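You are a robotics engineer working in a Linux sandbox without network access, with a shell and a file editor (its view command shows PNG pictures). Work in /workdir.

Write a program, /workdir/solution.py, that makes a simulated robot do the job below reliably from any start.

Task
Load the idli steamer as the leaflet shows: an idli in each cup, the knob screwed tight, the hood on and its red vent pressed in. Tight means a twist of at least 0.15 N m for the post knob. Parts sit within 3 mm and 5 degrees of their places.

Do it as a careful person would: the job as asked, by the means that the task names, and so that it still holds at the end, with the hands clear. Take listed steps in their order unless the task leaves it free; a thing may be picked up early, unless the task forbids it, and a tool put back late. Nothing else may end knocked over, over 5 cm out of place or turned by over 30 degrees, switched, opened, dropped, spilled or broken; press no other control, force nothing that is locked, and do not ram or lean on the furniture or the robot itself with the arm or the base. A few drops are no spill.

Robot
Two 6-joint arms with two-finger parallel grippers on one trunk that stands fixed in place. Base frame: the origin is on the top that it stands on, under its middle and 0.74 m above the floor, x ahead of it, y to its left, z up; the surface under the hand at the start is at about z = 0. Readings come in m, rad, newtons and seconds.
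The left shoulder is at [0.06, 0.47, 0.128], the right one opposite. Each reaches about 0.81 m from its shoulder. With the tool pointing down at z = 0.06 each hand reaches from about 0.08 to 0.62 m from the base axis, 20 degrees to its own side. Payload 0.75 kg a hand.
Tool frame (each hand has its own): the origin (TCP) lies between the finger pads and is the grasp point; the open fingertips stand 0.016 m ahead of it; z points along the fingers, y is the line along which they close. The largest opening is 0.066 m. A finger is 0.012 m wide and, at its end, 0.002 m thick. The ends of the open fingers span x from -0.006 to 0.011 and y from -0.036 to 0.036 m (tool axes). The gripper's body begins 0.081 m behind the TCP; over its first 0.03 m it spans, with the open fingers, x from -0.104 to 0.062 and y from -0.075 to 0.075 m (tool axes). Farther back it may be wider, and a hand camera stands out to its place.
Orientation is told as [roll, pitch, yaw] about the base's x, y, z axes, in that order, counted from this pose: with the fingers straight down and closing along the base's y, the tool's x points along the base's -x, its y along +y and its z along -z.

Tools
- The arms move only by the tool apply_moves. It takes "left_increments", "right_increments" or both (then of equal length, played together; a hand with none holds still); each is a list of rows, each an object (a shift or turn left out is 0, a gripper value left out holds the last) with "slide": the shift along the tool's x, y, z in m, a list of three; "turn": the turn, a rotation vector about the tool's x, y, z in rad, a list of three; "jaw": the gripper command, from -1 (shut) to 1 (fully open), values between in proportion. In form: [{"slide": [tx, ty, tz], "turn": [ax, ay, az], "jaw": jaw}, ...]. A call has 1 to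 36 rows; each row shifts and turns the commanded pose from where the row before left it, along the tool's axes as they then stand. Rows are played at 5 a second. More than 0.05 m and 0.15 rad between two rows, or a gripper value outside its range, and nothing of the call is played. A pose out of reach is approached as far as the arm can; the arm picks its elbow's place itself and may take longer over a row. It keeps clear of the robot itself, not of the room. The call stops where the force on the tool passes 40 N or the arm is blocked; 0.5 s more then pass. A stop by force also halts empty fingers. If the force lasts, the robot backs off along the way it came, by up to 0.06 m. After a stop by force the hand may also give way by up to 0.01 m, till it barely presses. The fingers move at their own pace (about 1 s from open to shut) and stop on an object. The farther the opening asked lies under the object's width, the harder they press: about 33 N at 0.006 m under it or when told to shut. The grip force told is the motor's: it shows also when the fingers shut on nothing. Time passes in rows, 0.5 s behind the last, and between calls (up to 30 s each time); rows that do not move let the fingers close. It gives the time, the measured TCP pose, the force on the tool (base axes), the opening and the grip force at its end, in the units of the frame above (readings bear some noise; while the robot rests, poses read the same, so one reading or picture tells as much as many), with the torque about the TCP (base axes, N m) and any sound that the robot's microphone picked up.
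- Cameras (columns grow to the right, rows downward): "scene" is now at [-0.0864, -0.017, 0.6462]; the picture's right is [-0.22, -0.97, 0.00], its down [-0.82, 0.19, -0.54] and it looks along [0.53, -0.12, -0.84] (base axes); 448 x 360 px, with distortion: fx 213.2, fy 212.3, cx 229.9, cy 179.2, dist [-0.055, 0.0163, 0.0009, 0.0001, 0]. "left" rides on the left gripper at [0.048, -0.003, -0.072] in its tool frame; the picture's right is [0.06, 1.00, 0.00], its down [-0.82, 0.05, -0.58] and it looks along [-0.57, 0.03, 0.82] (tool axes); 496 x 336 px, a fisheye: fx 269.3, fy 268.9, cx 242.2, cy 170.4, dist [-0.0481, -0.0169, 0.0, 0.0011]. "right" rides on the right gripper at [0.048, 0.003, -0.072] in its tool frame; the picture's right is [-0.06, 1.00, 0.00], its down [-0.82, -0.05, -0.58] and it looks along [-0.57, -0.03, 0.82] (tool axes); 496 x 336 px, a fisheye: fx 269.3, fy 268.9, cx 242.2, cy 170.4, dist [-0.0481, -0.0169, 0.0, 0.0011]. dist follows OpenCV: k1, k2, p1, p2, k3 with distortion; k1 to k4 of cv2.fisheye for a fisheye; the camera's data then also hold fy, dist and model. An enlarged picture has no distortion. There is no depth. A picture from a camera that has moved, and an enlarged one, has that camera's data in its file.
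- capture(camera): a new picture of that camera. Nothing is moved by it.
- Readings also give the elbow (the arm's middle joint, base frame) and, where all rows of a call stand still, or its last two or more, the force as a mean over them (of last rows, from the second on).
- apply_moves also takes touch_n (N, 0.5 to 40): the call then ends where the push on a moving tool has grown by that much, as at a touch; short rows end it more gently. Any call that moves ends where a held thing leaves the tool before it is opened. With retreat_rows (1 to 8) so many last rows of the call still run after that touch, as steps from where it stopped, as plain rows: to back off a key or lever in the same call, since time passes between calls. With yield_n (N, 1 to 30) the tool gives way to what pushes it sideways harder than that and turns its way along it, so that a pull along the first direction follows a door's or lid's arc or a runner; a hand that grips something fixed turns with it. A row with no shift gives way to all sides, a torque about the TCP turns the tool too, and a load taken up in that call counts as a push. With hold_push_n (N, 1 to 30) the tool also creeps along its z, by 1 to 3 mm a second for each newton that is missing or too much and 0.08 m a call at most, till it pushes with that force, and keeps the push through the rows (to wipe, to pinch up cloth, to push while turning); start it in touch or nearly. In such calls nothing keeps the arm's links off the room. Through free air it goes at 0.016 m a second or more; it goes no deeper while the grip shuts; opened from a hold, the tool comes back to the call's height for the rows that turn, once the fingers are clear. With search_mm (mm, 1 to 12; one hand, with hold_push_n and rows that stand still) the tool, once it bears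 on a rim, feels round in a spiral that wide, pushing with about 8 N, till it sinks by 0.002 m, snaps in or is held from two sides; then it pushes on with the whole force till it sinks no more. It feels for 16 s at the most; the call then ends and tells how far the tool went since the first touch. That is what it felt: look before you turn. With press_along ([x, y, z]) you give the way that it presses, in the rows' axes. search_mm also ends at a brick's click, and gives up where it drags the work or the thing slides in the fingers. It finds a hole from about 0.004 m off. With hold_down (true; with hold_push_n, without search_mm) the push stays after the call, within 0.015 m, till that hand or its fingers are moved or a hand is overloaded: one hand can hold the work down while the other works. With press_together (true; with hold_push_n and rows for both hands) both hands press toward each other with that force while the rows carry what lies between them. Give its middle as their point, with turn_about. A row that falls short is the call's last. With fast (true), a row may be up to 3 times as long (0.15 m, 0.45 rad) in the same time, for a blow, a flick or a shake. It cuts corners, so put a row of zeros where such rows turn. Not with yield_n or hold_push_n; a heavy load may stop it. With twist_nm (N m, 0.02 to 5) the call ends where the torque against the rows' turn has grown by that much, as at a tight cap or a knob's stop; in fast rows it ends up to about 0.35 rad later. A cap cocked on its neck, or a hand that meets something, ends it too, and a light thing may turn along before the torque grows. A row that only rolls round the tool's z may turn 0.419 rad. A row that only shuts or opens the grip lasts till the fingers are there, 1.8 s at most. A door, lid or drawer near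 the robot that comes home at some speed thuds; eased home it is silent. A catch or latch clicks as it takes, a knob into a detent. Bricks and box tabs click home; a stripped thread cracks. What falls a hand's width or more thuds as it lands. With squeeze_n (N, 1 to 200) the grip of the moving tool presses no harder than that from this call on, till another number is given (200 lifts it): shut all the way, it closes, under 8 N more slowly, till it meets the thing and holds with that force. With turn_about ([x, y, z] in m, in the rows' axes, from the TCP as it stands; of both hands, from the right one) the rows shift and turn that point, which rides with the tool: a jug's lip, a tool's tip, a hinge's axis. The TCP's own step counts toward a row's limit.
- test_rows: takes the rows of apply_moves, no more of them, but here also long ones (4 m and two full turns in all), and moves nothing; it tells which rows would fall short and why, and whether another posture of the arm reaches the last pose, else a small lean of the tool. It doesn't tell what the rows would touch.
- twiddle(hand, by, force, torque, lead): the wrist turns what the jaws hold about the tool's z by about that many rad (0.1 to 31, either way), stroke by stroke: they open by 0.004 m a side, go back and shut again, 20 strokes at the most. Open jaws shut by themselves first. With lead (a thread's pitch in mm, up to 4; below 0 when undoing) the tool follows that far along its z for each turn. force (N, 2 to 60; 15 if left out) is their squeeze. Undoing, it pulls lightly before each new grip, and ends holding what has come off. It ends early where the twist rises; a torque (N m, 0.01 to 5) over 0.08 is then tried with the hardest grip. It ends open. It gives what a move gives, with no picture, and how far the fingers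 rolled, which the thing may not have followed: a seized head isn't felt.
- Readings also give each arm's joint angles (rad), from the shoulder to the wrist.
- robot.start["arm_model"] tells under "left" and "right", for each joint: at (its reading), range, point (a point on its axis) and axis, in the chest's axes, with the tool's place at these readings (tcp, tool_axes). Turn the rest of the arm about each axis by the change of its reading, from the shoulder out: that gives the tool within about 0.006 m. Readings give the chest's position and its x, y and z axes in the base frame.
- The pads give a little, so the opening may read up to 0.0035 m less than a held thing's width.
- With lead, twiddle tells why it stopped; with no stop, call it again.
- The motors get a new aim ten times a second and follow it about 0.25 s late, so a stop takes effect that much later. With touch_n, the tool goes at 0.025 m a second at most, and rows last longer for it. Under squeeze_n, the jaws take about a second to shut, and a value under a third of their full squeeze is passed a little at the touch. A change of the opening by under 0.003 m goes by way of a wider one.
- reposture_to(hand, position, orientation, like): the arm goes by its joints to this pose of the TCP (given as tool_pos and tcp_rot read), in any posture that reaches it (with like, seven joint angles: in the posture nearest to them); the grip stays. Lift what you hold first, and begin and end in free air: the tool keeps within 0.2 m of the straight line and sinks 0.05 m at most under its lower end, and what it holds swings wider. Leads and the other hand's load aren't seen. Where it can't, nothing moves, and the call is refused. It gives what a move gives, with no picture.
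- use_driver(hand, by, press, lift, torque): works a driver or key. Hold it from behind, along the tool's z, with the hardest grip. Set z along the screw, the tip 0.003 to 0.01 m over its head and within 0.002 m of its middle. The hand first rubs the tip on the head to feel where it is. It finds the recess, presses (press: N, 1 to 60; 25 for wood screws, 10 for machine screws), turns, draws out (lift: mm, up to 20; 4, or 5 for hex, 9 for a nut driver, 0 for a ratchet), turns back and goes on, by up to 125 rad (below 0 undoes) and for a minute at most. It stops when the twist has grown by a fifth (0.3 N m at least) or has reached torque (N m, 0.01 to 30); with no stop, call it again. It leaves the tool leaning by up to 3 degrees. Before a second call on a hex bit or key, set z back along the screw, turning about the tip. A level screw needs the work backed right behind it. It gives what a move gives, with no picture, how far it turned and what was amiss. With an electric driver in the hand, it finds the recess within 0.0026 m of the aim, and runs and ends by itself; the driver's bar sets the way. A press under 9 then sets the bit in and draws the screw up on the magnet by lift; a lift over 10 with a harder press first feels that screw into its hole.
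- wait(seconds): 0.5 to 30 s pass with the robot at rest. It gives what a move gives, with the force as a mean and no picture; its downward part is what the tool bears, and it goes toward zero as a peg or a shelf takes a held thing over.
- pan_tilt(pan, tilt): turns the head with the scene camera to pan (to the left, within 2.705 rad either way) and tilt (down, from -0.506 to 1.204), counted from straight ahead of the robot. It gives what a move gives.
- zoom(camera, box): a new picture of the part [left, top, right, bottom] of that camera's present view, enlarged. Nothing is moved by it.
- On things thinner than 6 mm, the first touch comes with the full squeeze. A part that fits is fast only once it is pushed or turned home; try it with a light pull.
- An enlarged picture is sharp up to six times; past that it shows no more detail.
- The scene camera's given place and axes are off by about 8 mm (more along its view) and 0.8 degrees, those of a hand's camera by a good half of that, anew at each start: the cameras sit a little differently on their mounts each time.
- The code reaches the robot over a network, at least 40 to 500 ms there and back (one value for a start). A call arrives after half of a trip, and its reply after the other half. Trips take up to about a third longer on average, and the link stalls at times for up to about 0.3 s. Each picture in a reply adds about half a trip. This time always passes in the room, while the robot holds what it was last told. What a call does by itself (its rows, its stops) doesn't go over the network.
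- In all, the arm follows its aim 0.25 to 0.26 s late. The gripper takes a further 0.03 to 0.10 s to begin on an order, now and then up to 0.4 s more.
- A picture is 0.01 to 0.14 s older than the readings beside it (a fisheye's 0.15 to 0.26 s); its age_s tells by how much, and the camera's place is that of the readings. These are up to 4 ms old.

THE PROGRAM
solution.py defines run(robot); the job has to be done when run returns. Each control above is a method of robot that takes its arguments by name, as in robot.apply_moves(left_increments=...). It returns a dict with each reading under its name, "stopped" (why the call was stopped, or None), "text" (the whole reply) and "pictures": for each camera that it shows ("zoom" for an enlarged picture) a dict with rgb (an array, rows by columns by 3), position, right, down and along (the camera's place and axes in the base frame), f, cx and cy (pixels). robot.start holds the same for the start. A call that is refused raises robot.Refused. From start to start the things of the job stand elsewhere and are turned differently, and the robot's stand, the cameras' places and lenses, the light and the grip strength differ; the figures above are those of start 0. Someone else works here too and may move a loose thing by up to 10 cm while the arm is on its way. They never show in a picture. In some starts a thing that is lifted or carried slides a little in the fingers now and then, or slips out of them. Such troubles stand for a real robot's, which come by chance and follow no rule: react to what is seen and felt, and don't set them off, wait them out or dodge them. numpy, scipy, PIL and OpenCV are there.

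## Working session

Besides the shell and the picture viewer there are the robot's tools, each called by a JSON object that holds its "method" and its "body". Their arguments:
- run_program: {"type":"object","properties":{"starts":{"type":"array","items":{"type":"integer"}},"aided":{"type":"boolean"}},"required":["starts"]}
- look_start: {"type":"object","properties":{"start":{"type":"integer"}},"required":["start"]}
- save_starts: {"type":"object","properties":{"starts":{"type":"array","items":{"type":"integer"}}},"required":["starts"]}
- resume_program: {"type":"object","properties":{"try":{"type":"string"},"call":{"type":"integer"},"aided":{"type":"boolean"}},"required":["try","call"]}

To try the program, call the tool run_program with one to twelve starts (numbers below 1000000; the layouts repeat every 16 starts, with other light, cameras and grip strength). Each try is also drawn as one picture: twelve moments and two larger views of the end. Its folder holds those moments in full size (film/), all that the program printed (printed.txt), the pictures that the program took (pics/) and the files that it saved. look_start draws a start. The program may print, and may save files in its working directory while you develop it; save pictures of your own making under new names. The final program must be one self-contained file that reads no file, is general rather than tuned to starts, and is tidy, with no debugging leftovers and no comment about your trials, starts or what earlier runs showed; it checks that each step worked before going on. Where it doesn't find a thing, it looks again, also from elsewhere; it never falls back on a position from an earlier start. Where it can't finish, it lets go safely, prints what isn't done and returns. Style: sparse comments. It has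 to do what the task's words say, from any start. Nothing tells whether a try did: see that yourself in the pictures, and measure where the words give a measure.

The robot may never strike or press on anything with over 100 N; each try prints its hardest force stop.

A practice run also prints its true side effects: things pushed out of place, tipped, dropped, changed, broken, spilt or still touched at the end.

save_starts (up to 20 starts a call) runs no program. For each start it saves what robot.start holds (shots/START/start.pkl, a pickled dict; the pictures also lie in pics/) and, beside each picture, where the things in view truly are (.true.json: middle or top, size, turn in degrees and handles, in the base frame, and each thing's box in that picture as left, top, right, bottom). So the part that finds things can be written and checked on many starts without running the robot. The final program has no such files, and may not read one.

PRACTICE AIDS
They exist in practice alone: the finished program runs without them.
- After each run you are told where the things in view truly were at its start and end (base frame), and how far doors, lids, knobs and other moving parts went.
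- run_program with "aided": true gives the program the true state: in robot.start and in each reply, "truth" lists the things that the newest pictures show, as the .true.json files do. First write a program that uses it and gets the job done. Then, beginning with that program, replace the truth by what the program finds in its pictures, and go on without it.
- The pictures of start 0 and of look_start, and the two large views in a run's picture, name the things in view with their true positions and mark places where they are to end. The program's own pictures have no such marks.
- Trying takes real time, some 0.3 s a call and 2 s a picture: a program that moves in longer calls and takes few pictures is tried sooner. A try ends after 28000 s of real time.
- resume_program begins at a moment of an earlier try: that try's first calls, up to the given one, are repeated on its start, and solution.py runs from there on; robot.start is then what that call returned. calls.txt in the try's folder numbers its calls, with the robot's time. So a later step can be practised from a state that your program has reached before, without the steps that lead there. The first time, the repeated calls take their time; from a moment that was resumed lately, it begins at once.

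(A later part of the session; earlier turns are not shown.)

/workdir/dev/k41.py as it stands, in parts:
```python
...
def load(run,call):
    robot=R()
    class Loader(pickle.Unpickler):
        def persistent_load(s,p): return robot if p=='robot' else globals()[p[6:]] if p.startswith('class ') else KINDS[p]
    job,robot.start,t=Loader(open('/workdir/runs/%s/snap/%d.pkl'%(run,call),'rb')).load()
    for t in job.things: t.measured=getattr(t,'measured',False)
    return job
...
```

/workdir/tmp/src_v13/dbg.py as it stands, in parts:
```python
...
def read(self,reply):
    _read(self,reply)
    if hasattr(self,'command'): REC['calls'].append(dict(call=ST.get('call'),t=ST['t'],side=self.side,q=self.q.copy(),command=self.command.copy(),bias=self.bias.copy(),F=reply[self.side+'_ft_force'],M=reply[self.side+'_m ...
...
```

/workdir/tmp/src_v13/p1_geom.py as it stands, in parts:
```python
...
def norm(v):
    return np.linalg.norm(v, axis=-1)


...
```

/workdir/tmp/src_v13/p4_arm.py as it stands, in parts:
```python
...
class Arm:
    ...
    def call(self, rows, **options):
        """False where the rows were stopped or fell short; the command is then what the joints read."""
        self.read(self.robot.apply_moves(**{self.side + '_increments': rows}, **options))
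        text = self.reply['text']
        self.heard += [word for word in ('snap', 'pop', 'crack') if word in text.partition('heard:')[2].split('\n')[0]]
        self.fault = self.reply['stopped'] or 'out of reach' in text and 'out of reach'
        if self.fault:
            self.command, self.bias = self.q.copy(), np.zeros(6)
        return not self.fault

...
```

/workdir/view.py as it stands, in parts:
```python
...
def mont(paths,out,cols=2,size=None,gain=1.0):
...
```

View /workdir/runs/060_start307/film.png

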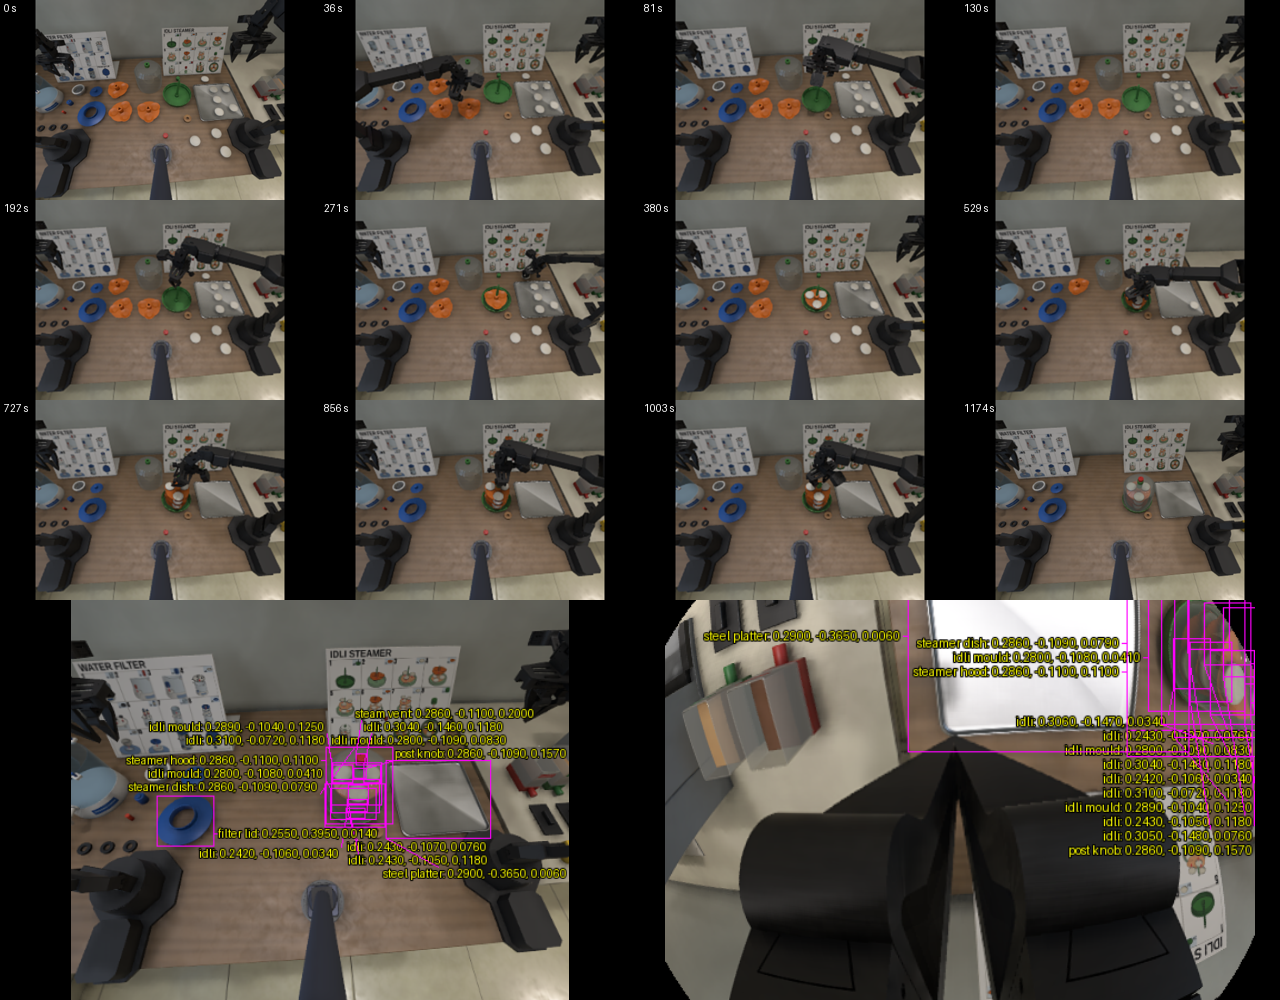

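```bash
cd /workdir && cat view.py | head -20; P=runs/060_start317/pics; python3 - <<'E'
import json,glob,numpy as np
for f in sorted(glob.glob('/workdir/runs/060_start317/pics/*.json'))[18:52]:
    d=json.load(open(f))
    print(f.split('/')[-1],np.round(d.get('position',[0,0,0]),3),np.round(d.get('along',[0,0,0]),2))
E
python3 view.py 3 420 1.2 $P/072_zoom.png $P/075_zoom.png $P/092_zoom.png $P/102_zoom.png $P/105_zoom.png $P/107_zoom.png
```

```text
import sys,cv2,numpy as np
def mont(paths,out,cols=2,size=None,gain=1.0):
    ims=[cv2.imread(p) if isinstance(p,str) else p for p in paths]
    W=size or max(i.shape[1] for i in ims)
    ims=[cv2.resize(i,(W,int(i.shape[0]*W/i.shape[1])),interpolation=cv2.INTER_CUBIC if W>i.shape[1] else cv2.INTER_AREA) for i in ims]
    H=max(i.shape[0] for i in ims)
    rows=(len(ims)+cols-1)//cols
    M=np.zeros((rows*H,cols*W,3),np.uint8)
    for k,i in enumerate(ims):
        if gain!=1: i=(255*(i/255.)**(1/gain)).astype(np.uint8)
        i=i.copy()
        if isinstance(paths[k],str): cv2.putText(i,paths[k].split('/')[-1][:-4],(3,14),0,.5,(0,255,255),1)
        M[k//cols*H:k//cols*H+i.shape[0],k%cols*W:k%cols*W+W]=i
    cv2.imwrite(out,M)
if __name__=='__main__':
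    mont(sys.argv[4:],'tmp/v.png',int(sys.argv[1]),int(sys.argv[2]),float(sys.argv[3]))
def scatter(x,y,c=None,title='',W=300,H=260,line=False):
    im=np.full((H,W,3),255,np.uint8); x,y=np.asarray(x,float),np.asarray(y,float)
    lo,hi=np.array([x.min(),y.min()]),np.array([x.max(),y.max()]); pad=(hi-lo)*.06+1e-9; lo,hi=lo-pad,hi+pad
    f=lambda a,b:(int((a-lo[0])/(hi[0]-lo[0])*W),int(H-(b-lo[1])/(hi[1]-lo[1])*H))
038_right.json [ 0.357 -0.3    0.17 ] [ 0.18  0.9  -0.39]
040_right.json [ 0.317 -0.201  0.274] [ 0.48  0.4  -0.78]
043_right.json [ 0.269 -0.122  0.241] [ 0.69 -0.2  -0.69]
045_right.json [ 0.209 -0.205  0.138] [ 0.91  0.33 -0.25]
048_right.json [ 0.371 -0.156  0.286] [-0.27  0.23 -0.93]
051_zoom.json [-0.086 -0.006  0.645] [ 0.52 -0.04 -0.85]
052_zoom.json [-0.086 -0.006  0.645] [ 0.52 -0.04 -0.85]
053_zoom.json [-0.086 -0.006  0.645] [ 0.52 -0.04 -0.85]
054_zoom.json [-0.086 -0.006  0.645] [ 0.52 -0.04 -0.85]
055_zoom.json [-0.086 -0.006  0.645] [ 0.52 -0.04 -0.85]
056_zoom.json [-0.086 -0.006  0.645] [ 0.52 -0.04 -0.85]
059_zoom.json [ 0.333 -0.184  0.272] [ 0.43  0.34 -0.84]
061_zoom.json [ 0.335 -0.18   0.25 ] [ 0.51  0.45 -0.73]
064_zoom.json [ 0.292 -0.155  0.241] [ 0.84  0.07 -0.54]
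067_zoom.json [ 0.29  -0.226  0.212] [ 0.72  0.66 -0.2 ]
070_zoom.json [ 0.361 -0.229  0.241] [ 0.15  0.83 -0.54]
072_zoom.json [ 0.332 -0.184  0.272] [ 0.42  0.36 -0.83]
075_zoom.json [ 0.295 -0.118  0.138] [-0.03  0.95 -0.32]
085_zoom.json [-0.086 -0.006  0.645] [ 0.52 -0.04 -0.85]
086_zoom.json [-0.086 -0.006  0.645] [ 0.52 -0.04 -0.85]
087_zoom.json [-0.086 -0.006  0.645] [ 0.52 -0.04 -0.85]
088_zoom.json [-0.086 -0.006  0.645] [ 0.52 -0.04 -0.85]
089_zoom.json [-0.086 -0.006  0.645] [ 0.52 -0.04 -0.85]
090_zoom.json [-0.086 -0.006  0.645] [ 0.52 -0.04 -0.85]
092_zoom.json [ 0.331 -0.185  0.27 ] [ 0.42  0.34 -0.84]
095_zoom.json [ 0.335 -0.18   0.251] [ 0.5   0.45 -0.74]
097_zoom.json [ 0.293 -0.155  0.241] [ 0.84  0.07 -0.54]
100_zoom.json [ 0.291 -0.226  0.212] [ 0.72  0.66 -0.2 ]
102_zoom.json [ 0.361 -0.229  0.241] [ 0.15  0.83 -0.53]
105_zoom.json [ 0.333 -0.184  0.273] [ 0.42  0.35 -0.84]
107_zoom.json [ 0.209 -0.012  0.137] [ 0.9   0.29 -0.33]
114_right.json [0.253 0.008 0.088] [ 0.89  0.3  -0.33]
116_right.json [ 0.285 -0.168  0.247] [ 0.93  0.22 -0.3 ]
117_zoom.json [-0.086 -0.006  0.645] [ 0.52 -0.04 -0.85]
```

View /workdir/tmp/v.png

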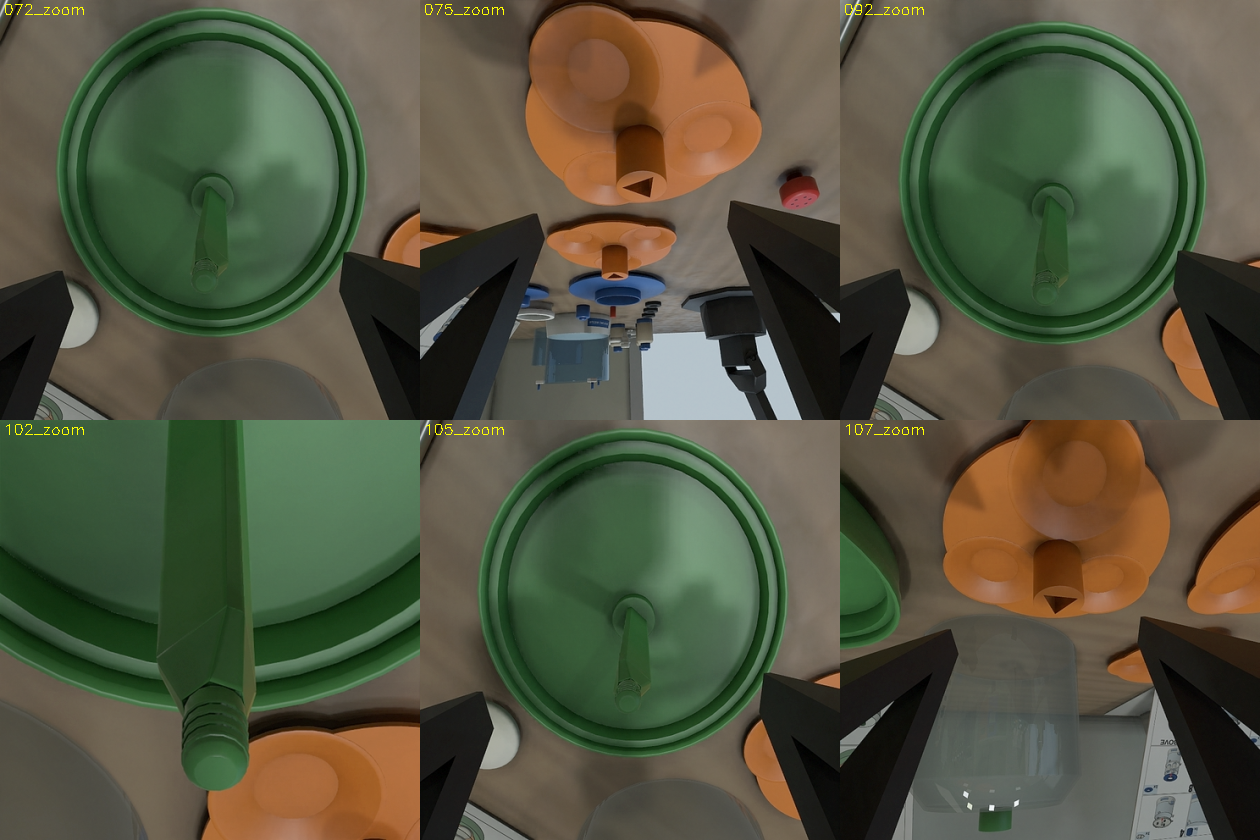

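```bash
cd /workdir && cat > dev/tiers.py <<'E'
import sys,json,glob,cv2,numpy as np
sys.path.insert(0,'/workdir')
from view import mont
def shots(run):
    out=[]
    fs=sorted(glob.glob(run+'/pics/*.json'),key=lambda f:int(f.split('/')[-1].split('_')[0]))
    for i,f in enumerate(fs[:-6]):
        d=json.load(open(f)); p,a=np.array(d['position']),np.array(d['along'])
        nxt=[json.load(open(g))['position'][2] for g in fs[i+1:i+7]]
        if 'zoom' in f and .2<p[2]<.45 and a[2]<-.7 and min(nxt)>.55:      # a look from above, then a survey
            im=cv2.imread(f[:-5]+'.png'); h=cv2.cvtColor(im,cv2.COLOR_BGR2HSV)
            if ((h[...,0]<16)&(h[...,1]>130)).mean()>.03: out.append(f[:-5]+'.png')
    return out
ims=[]
for run in sys.argv[1:]:
    s=shots(run); print(run,[x.split('/')[-1] for x in s])
    for x in s[:2]:
        im=cv2.resize(cv2.imread(x),(320,320),interpolation=cv2.INTER_AREA); cv2.putText(im,run[-3:]+' '+x.split('/')[-1][:-9],(3,14),0,.5,(0,255,255),1); ims.append(im)
mont(ims,'tmp/v.png',4,320,1.2)
E
python3 dev/tiers.py runs/060_start{306,307,308,310,312,316}
```

```text
runs/060_start306 ['179_zoom.png', '284_zoom.png', '522_zoom.png']
runs/060_start307 ['225_zoom.png', '328_zoom.png', '565_zoom.png']
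runs/060_start308 ['181_zoom.png', '308_zoom.png', '579_zoom.png']
runs/060_start310 ['176_zoom.png', '278_zoom.png', '515_zoom.png']
runs/060_start312 ['170_zoom.png', '279_zoom.png', '518_zoom.png']
runs/060_start316 ['177_zoom.png', '279_zoom.png', '510_zoom.png']
```

View /workdir/tmp/v.png

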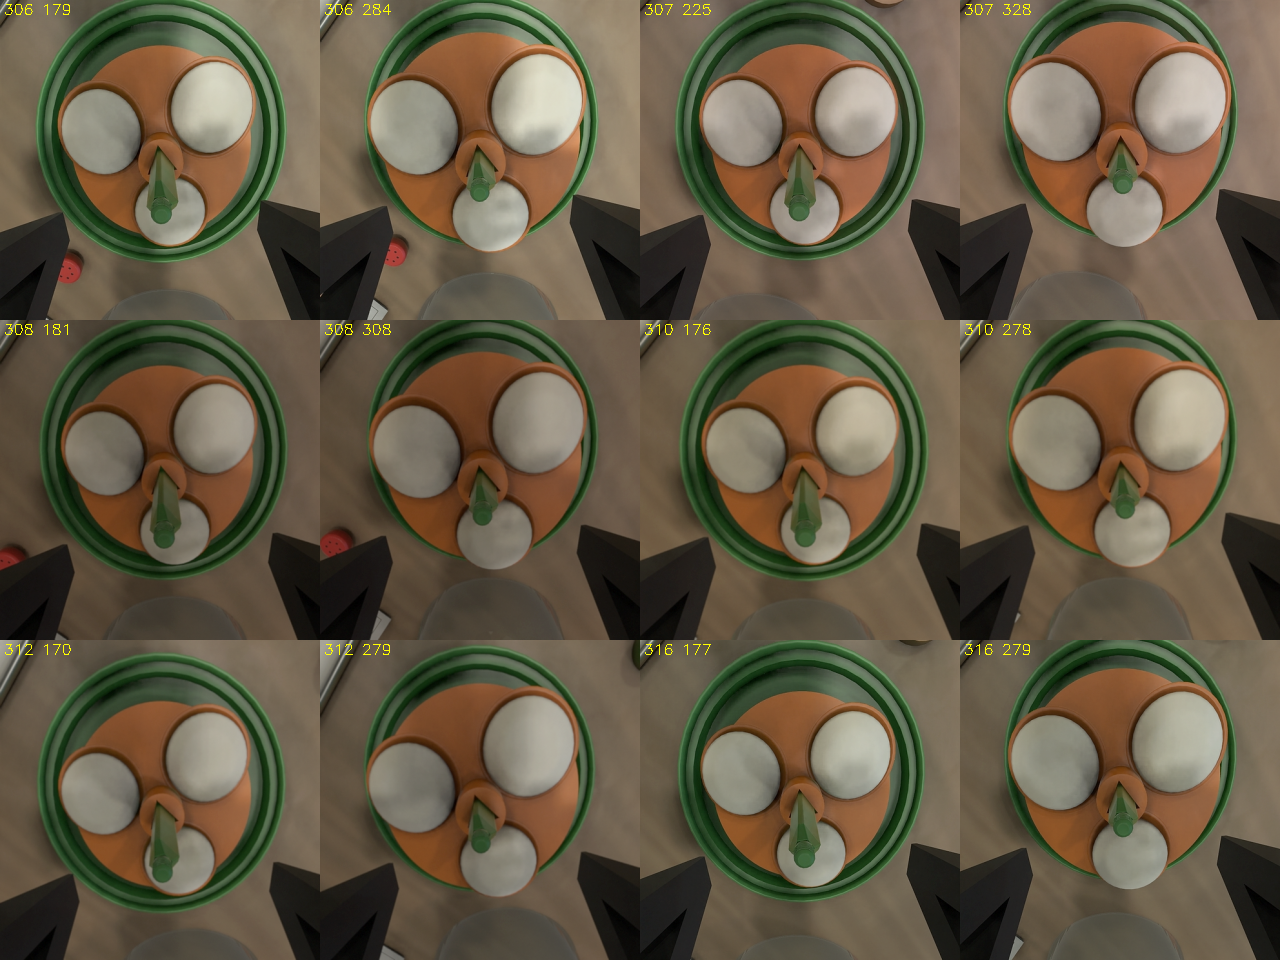

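```bash
cd /workdir && cat > dev/judge2.py <<'E'
import re,sys,numpy as np
for block in re.split(r'\n(?=start \d+:)',sys.stdin.read()):
    m=re.search(r'truly, at the end[^:]*: (.*)',block)
    if not m: continue
    it=[(n.strip(),np.array(eval(p))*1000,float(y)) for n,p,y in re.findall(r'([a-z ]+) middle (\[[^]]*\]), turned ([-0-9.]+)',m.group(1))]
    d=[p for n,p,y in it if n=='steamer dish'][0]; s=block[:10]
    e=lambda a:np.array([np.cos(np.radians(a)),np.sin(np.radians(a))])
    for z,p,y in sorted((p[2],tuple(p),y) for n,p,y in it if n=='idli mould'):
        axis=np.array(p[:2])-5.8*e(y-90)
        cups=np.array([axis+42.9*e(y-90+120*k) for k in range(3)])
        s+=' | axis %.1f idlis '%np.linalg.norm(axis-d[:2])+' '.join('%.1f'%np.linalg.norm(cups-q[:2],axis=1).min() for n,q,_ in it if n=='idli' and abs(q[2]+7-z)<3)
    print(s)
E
python3 dev/judge2.py < tmp/r060.txt
python3 - <<'E'
import json,glob,numpy as np
fs=sorted(glob.glob('/workdir/runs/060_start317/pics/*.json'),key=lambda f:int(f.split('/')[-1].split('_')[0]))
for f in fs[-75:]:
    d=json.load(open(f))
    if d['position'][2]<.5: print(f.split('/')[-1][:-5],np.round(np.array(d['position'])*1000).astype(int),np.round(d['along'],2),end=' ; ')
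E
```

```text
start 306: | axis 0.2 idlis 1.3 1.8 | axis 0.2 idlis 0.9 0.1 | axis 1.0 idlis 1.5 1.8 0.9
start 307: | axis 0.8 idlis 0.9 1.2 | axis 0.4 idlis 0.1 0.5 | axis 0.2 idlis 1.7 1.2 1.6
start 308: | axis 0.9 idlis 1.7 2.4 | axis 0.8 idlis 1.7 1.1 | axis 1.4 idlis 0.3 1.2 0.8
start 309: | axis 0.3 idlis 1.3 1.0 1.7 | axis 0.4 idlis 2.3 1.0 0.9 | axis 0.2 idlis 1.2 1.1 1.3
start 310: | axis 0.4 idlis 0.9 1.1 | axis 0.4 idlis 0.9 0.1 | axis 0.9 idlis 0.6 0.3 0.9
start 311: | axis 0.3 idlis 1.0 0.7 2.1 | axis 0.3 idlis 1.1 0.5 0.1 | axis 0.2 idlis 1.6 1.3 2.0
start 312: | axis 0.8 idlis 1.2 0.1 | axis 0.4 idlis 1.8 1.1 | axis 0.9 idlis 1.2 0.9 1.1
start 313: | axis 0.5 idlis 0.7 0.6 0.8 | axis 0.5 idlis 0.6 0.2 0.9 | axis 0.4 idlis 1.5 1.8 0.4
start 314: | axis 0.2 idlis 0.9 1.1 1.5 | axis 0.2 idlis 1.4 0.8 1.1 | axis 1.4 idlis 1.4 0.2 0.5
start 315: | axis 0.3 idlis 1.2 0.1 0.5 | axis 0.3 idlis 0.1 1.0 1.9 | axis 0.8 idlis 2.5 1.1 0.1
start 316: | axis 1.2 idlis 1.4 0.4 | axis 0.9 idlis 0.6 1.1 | axis 0.1 idlis 0.4 0.6 0.2
start 317: | axis 0.3 idlis 2.0 1.5 1.7 | axis 0.3 idlis 1.1 1.4 0.5 | axis 1.0 idlis 1.1 0.3 1.4
301_zoom [ 267 -347  148] [ 0.55  0.3  -0.78] ; 308_zoom [ 260 -349  120] [ 0.56  0.35 -0.75] ; 310_zoom [ 274 -175  194] [ 0.57  0.27 -0.77] ; 311_zoom [ 274 -175  194] [ 0.57  0.27 -0.77] ; 316_zoom [ 280 -173  161] [ 0.56  0.28 -0.78] ; 319_right [ 279 -172  199] [ 0.57  0.27 -0.78] ; 321_zoom [ 338 -179  279] [ 0.43  0.36 -0.83] ; 331_zoom [427 211 193] [ 0.51 -0.29 -0.81] ; 337_left [433 216 125] [ 0.49 -0.29 -0.82] ; 339_left [251  32 145] [ 0.27 -0.53 -0.8 ] ; 346_zoom [ 340 -176  274] [ 0.42  0.34 -0.84] ; 348_zoom [ 302 -134  138] [-0.15  0.93 -0.33] ; 354_right [287 -86  88] [-0.15  0.93 -0.33] ; 357_right [ 291 -188  246] [ 0.85  0.44 -0.29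] ; 364_right [ 293 -188  228] [ 0.85  0.44 -0.3 ] ; 369_zoom [ 263 -203  220] [ 0.85  0.44 -0.29] ; 371_zoom [ 304 -507  148] [ 0.55 -0.08 -0.83] ; 379_zoom [ 295 -498  127] [ 0.54 -0.1  -0.84] ; 381_zoom [ 381 -231  245] [ 0.17  0.48 -0.86] ; 382_zoom [ 381 -231  245] [ 0.17  0.48 -0.86] ; 389_zoom [ 382 -227  211] [ 0.16  0.49 -0.86] ; 392_right [ 383 -222  248] [ 0.15  0.48 -0.86] ; 394_zoom [ 279 -442  152] [ 0.23 -0.02 -0.97] ; 401_zoom [ 253 -440  133] [ 0.22 -0.02 -0.98] ; 403_zoom [ 397 -107  259] [-0.05 -0.11 -0.99] ; 404_zoom [ 397 -107  259] [-0.05 -0.11 -0.99] ; 410_zoom [ 399 -110  227] [-0.06 -0.12 -0.99] ; 413_right [ 396 -126  259] [-0.06 -0.13 -0.99] ; 417_zoom [ 172 -288  154] [ 0.18  0.17 -0.97] ; 424_zoom [ 156 -303  129] [ 0.22  0.16 -0.96] ; 426_zoom [ 314 -149  253] [ 0.18 -0.04 -0.98] ; 427_zoom [ 314 -149  253] [ 0.18 -0.04 -0.98] ; 431_zoom [ 323 -148  218] [ 0.16 -0.04 -0.99] ; 434_right [ 343 -152  253] [ 0.15 -0.04 -0.99] ; 436_zoom [ 341 -175  312] [ 0.41  0.34 -0.85] ; 438_zoom [ 130 -175  144] [ 0.16  0.61 -0.78] ; 447_zoom [ 129 -171  114] [ 0.15  0.6  -0.78] ; 449_zoom [ 328 -184  288] [ 0.47  0.41 -0.78] ; 450_zoom [ 328 -184  288] [ 0.47  0.41 -0.78] ; 459_zoom [ 332 -186  250] [ 0.47  0.4  -0.79] ; 469_zoom [ 416 -144  248] [-0.53 -0.13 -0.84] ; 483_zoom [ 415 -146  249] [-0.53 -0.13 -0.84] ; 495_zoom [ 415 -149  248] [-0.53 -0.13 -0.84] ; 509_zoom [ 413 -151  247] [-0.53 -0.14 -0.84] ; 522_zoom [ 413 -153  246] [-0.53 -0.13 -0.84] ; 535_zoom [ 412 -155  246] [-0.53 -0.14 -0.84] ; 549_zoom [ 411 -158  243] [-0.52 -0.13 -0.84] ; 559_zoom [ 413 -158  243] [-0.53 -0.12 -0.84] ; 585_zoom [ 326 -192  321] [ 0.44  0.34 -0.83] ; 587_zoom [408 -78 246] [ 0.73  0.65 -0.22] ; 595_zoom [437 -50 227] [ 0.73  0.65 -0.2 ] ; 597_zoom [ 298 -227  398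] [ 0.76  0.61 -0.2 ] ; 604_zoom [ 298 -225  255] [ 0.76  0.62 -0.2 ] ; 613_zoom [ 298 -225  236] [ 0.76  0.62 -0.2 ] ; 617_zoom [ 271 -252  271] [ 0.76  0.62 -0.19] ; 620_zoom [134 -13 139] [ 0.17  0.72 -0.67] ; 626_zoom [139   1 109] [ 0.15  0.72 -0.67] ; 628_zoom [ 324 -215  324] [ 0.53  0.55 -0.65] ; 629_zoom [ 324 -215  324] [ 0.53  0.55 -0.65] ; 634_zoom [ 323 -214  290] [ 0.53  0.52 -0.67] ; 638_zoom [ 318 -216  316] [ 0.53  0.52 -0.67] ; 
```

```bash
cd /workdir; grep -n "" runs/060_start317/calls.txt | sed -n '470,545p' | awk -F: '{printf "%s; ",$2}' | sed 's/apply_moves/m/g' | cut -c1-1300; echo; grep -n "tighten\|stroke" src/dbg.py | head; grep -h -A3 "> screw_knob" runs/059_start301/dbg.txt | cut -c1-200; grep -h "tighten" runs/0[45]*/dbg.txt | cut -c1-230 | tail -40
```

```text
470 818.9 s m; 471 820.4 s m; 472 823.9 s m; 473 824.0 s zoom; 474 825.2 s m; 475 826.6 s m; 476 827.9 s m; 477 834.7 s m; 478 835.9 s m; 479 842.8 s m; 480 844.0 s m; 481 850.5 s m; 482 851.7 s m; 483 852.9 s m; 484 856.3 s m; 485 856.5 s zoom; 486 857.7 s m; 487 858.7 s m; 488 860.1 s m; 489 861.4 s m; 490 868.2 s m; 491 869.4 s m; 492 876.2 s m; 493 877.5 s m; 494 883.9 s m; 495 885.1 s m; 496 886.6 s m; 497 890.0 s m; 498 890.2 s zoom; 499 891.3 s m; 500 892.8 s m; 501 894.0 s m; 502 900.8 s m; 503 902.0 s m; 504 908.2 s m; 505 909.5 s m; 506 910.9 s m; 507 913.1 s m; 508 913.3 s zoom; 509 914.4 s m; 510 915.4 s m; 511 916.5 s m; 512 917.9 s m; 513 919.1 s m; 514 920.0 s m; 515 920.8 s m; 516 921.7 s m; 517 922.5 s m; 518 923.3 s m; 519 924.1 s m; 520 925.0 s m; 521 925.8 s m; 522 927.0 s m; 523 928.3 s m; 524 930.4 s m; 525 938.0 s m; 526 938.1 s zoom; 527 938.3 s zoom; 528 938.5 s zoom; 529 938.7 s zoom; 530 938.9 s zoom; 531 939.1 s zoom; 532 943.5 s m; 533 943.6 s zoom; 534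 947.0 s m; 535 947.2 s zoom; 536 948.5 s m; 537 950.5 s m; 538 951.8 s m; 539 952.9 s m; 540 953.9 s m; 541 955.3 s m; 542 957.0 s m; 543 957.1 s zoom; 544 962.0 s m; 545 962.1 s zoom; 

 600.6  > screw_knob
 601.8   press 9.576 q6 0.04 Mz -0.01 F [2.2 1.6 5.1] w 27.4 tcp [ 365.3 -162.1  174.1] [([0.373, -0.159, 0.079], -89.0), ([0.373, -0.159, 0.164], 124.0)]
 608.6   roll q6 1.89 Mz 0.00 F [4.  2.3 7.9] w 27.4 tcp [ 365.1 -162.9  173.7] [([0.373, -0.159, 0.079], -89.0), ([0.373, -0.159, 0.164], 18.0)]
 609.8   press 9.996 q6 1.89 Mz 0.00 F [1.  0.  4.8] w 27.4 tcp [ 365.1 -163.   173.7] [([0.373, -0.159, 0.079], -89.0), ([0.373, -0.159, 0.164], 18.0)]
```

```bash
cd /workdir && python3 - <<'E'
import glob,re
for f in sorted(glob.glob('runs/0[3-5]*/dbg.txt')):
    L=open(f).read().split('\n')
    try: a=max(i for i,l in enumerate(L) if '> screw_knob' in l)
    except ValueError: continue
    R=[]
    for l in L[a:]:
        if '> put_hood' in l: break
        m=re.search(r'roll q6 (\S+) Mz (\S+) F.*?w (\S+)',l)
        if m:
            y=re.search(r'0\.079\], (\S+?)\)',l)
            R.append((float(m.group(1)),float(m.group(2)),y and y.group(1)))
    k=len(R)-1
    while k>0 and abs(R[k][0]-R[k-1][0])<.08: k-=1
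    if R: print(f[5:17].ljust(13),'yaw',R[0][2],R[-1][2],'n',len(R)-k,' '.join('%.2f'%r[1] for r in R[k:])[:110])
E
```

```text
032_start100  yaw -89.0 -85.0 n 10 0.01 0.06 0.19 0.18 0.22 0.22 0.27 0.24 0.31 0.35
032_start101  yaw -91.0 -91.0 n 1 -0.01
032_start102  yaw -95.0 -94.0 n 10 0.00 0.12 0.14 0.20 0.24 0.23 0.24 0.28 0.31 0.31
032_start103  yaw None -90.0 n 10 0.01 0.18 0.15 0.16 0.18 0.25 0.25 0.25 0.32 0.33
032_start104  yaw None -93.0 n 17 -0.03 0.09 0.10 0.10 0.12 0.11 0.12 0.09 0.11 0.18 0.18 0.22 0.29 0.30 0.28 0.29 0.35
032_start105  yaw None -88.0 n 10 -0.01 0.17 0.19 0.19 0.24 0.24 0.28 0.31 0.30 0.31
032_start201  yaw -89.0 -89.0 n 16 0.00 0.20 0.15 0.19 0.21 0.25 0.24 0.30 0.29 0.26 0.24 0.17 0.23 0.27 0.30 0.37
032_start206  yaw None -90.0 n 10 0.00 0.13 0.21 0.18 0.18 0.22 0.25 0.24 0.30 0.40
033_start101  yaw -91.0 -91.0 n 14 0.04 0.15 0.20 0.19 0.21 0.19 0.23 0.14 0.19 0.27 0.30 0.28 0.31 0.32
034_start101  yaw None -90.0 n 10 -0.01 0.19 0.16 0.18 0.18 0.24 0.26 0.28 0.30 0.33
034_start102  yaw -91.0 -91.0 n 10 0.02 0.10 0.20 0.17 0.23 0.24 0.27 0.29 0.31 0.34
034_start209  yaw -91.0 -93.0 n 4 -0.01 0.28 0.31 0.37
034_start211  yaw -91.0 -92.0 n 11 0.01 0.17 0.14 0.19 0.22 0.19 0.23 0.28 0.27 0.34 0.37
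034_start212  yaw -89.0 -89.0 n 17 0.02 0.14 0.19 0.11 0.15 0.14 0.09 0.16 0.19 0.19 0.16 0.18 0.25 0.28 0.27 0.34 0.36
034_start213  yaw -88.0 -89.0 n 15 0.00 0.14 0.15 0.20 0.22 0.26 0.23 0.24 0.20 0.25 0.10 0.25 0.31 0.33 0.36
034_start214  yaw None -92.0 n 14 0.00 0.16 0.17 0.16 0.09 0.12 0.24 0.21 0.23 0.23 0.24 0.31 0.28 0.32
034_start215  yaw -90.0 -97.0 n 11 -0.01 0.14 0.14 0.20 0.22 0.23 0.26 0.28 0.32 0.29 0.38
034_start219  yaw -91.0 -93.0 n 18 -0.01 0.15 0.17 0.16 0.15 0.11 0.15 0.09 0.16 0.20 0.23 0.22 0.23 0.29 0.29 0.29 0.30 0.34
034_start220  yaw -93.0 -86.0 n 9 -0.01 0.16 0.19 0.21 0.24 0.22 0.27 0.33 0.33
034_start221  yaw None -94.0 n 9 -0.02 0.09 0.16 0.18 0.22 0.25 0.26 0.30 0.35
040_start232  yaw None None n 16 0.00 0.09 0.14 0.14 0.15 0.14 0.15 0.22 0.21 0.23 0.26 0.24 0.22 0.30 0.25 0.39
040_start233  yaw None None n 10 0.00 0.11 0.19 0.21 0.25 0.23 0.27 0.29 0.31 0.30
040_start234  yaw None None n 11 0.01 0.16 0.18 0.18 0.22 0.21 0.25 0.28 0.32 0.29 0.34
040_start235  yaw None None n 18 0.02 0.13 0.14 0.20 0.23 0.23 0.30 0.28 0.26 0.24 0.22 0.21 0.16 0.16 0.23 0.31 0.29 0.40
040_start236  yaw None None n 11 0.00 0.12 0.20 0.18 0.19 0.13 0.18 0.25 0.29 0.33 0.31
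040_start237  yaw None None n 17 -0.04 0.10 0.19 0.14 0.14 0.08 0.12 0.19 0.21 0.16 0.21 0.29 0.27 0.33 0.27 0.29 0.38
040_start238  yaw None None n 11 0.00 0.15 0.19 0.15 0.19 0.24 0.23 0.27 0.28 0.34 0.38
040_start239  yaw None None n 13 0.00 0.15 0.18 0.18 0.19 0.22 0.22 0.23 0.26 0.29 0.31 0.28 0.34
042_start240  yaw None None n 11 0.02 0.13 0.24 0.21 0.18 0.22 0.24 0.26 0.28 0.31 0.36
042_start241  yaw None None n 19 0.00 0.18 0.13 0.14 0.11 0.12 0.08 0.06 0.10 0.10 0.20 0.18 0.19 0.22 0.25 0.25 0.28 0.30 0.35
042_start242  yaw None None n 19 0.00 0.09 0.10 0.09 0.11 0.09 0.05 0.08 0.09 0.13 0.18 0.19 0.22 0.28 0.26 0.25 0.31 0.32 0.30
042_start243  yaw None None n 11 0.00 0.11 0.20 0.20 0.21 0.23 0.25 0.26 0.25 0.33 0.36
042_start244  yaw None None n 16 -0.02 0.16 0.16 0.20 0.23 0.17 0.20 0.20 0.18 0.25 0.24 0.26 0.14 0.30 0.32 0.33
042_start245  yaw None None n 12 0.00 0.15 0.15 0.21 0.23 0.23 0.23 0.26 0.28 0.30 0.29 0.33
042_start246  yaw None None n 17 0.00 0.12 0.19 0.22 0.22 0.16 0.18 0.17 0.20 0.12 0.11 0.22 0.24 0.24 0.28 0.31 0.33
042_start247  yaw None None n 15 -0.01 0.06 0.07 0.09 0.19 0.17 0.17 0.22 0.24 0.21 0.24 0.29 0.29 0.31 0.30
044_start242  yaw -91.0 -94.0 n 19 0.04 0.20 0.18 0.20 0.09 0.18 0.12 0.13 0.11 0.12 0.10 0.08 0.07 0.12 0.19 0.27 0.30 0.31 0.30
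050_start248  yaw None None n 16 0.02 0.05 0.22 0.17 0.20 0.20 0.18 0.22 0.20 0.20 0.23 0.23 0.24 0.31 0.32 0.35
050_start249  yaw None None n 12 -0.03 0.13 0.17 0.12 0.16 0.11 0.22 0.25 0.24 0.27 0.32 0.35
050_start250  yaw None None n 11 -0.04 0.09 0.20 0.18 0.23 0.23 0.26 0.24 0.33 0.31 0.37
050_start251  yaw None None n 11 -0.01 0.15 0.17 0.15 0.19 0.21 0.20 0.22 0.28 0.29 0.33
050_start252  yaw None None n 15 0.00 0.12 0.14 0.18 0.18 0.13 0.21 0.13 0.15 0.21 0.27 0.28 0.28 0.32 0.37
050_start253  yaw None None n 15 -0.02 0.13 0.17 0.19 0.12 0.20 0.17 0.21 0.23 0.25 0.26 0.27 0.28 0.33 0.33
050_start254  yaw None None n 9 0.00 0.15 0.21 0.19 0.20 0.22 0.30 0.32 0.36
050_start255  yaw None None n 9 0.03 0.11 0.21 0.19 0.23 0.24 0.31 0.31 0.31
055_start301  yaw -89.0 -91.0 n 15 -0.02 0.14 0.15 0.16 0.15 0.15 0.10 0.11 0.14 0.22 0.23 0.24 0.26 0.32 0.34
055_start305  yaw -90.0 -86.0 n 15 0.04 0.06 0.17 0.22 0.23 0.21 0.19 0.23 0.18 0.21 0.26 0.25 0.29 0.32 0.38
059_start301  yaw -89.0 -90.0 n 17 -0.01 0.07 0.17 0.18 0.19 0.17 0.17 0.09 0.16 0.21 0.23 0.23 0.26 0.28 0.25 0.34 0.33
059_start305  yaw -89.0 -90.0 n 8 0.01 0.13 0.22 0.21 0.27 0.29 0.32 0.30
```

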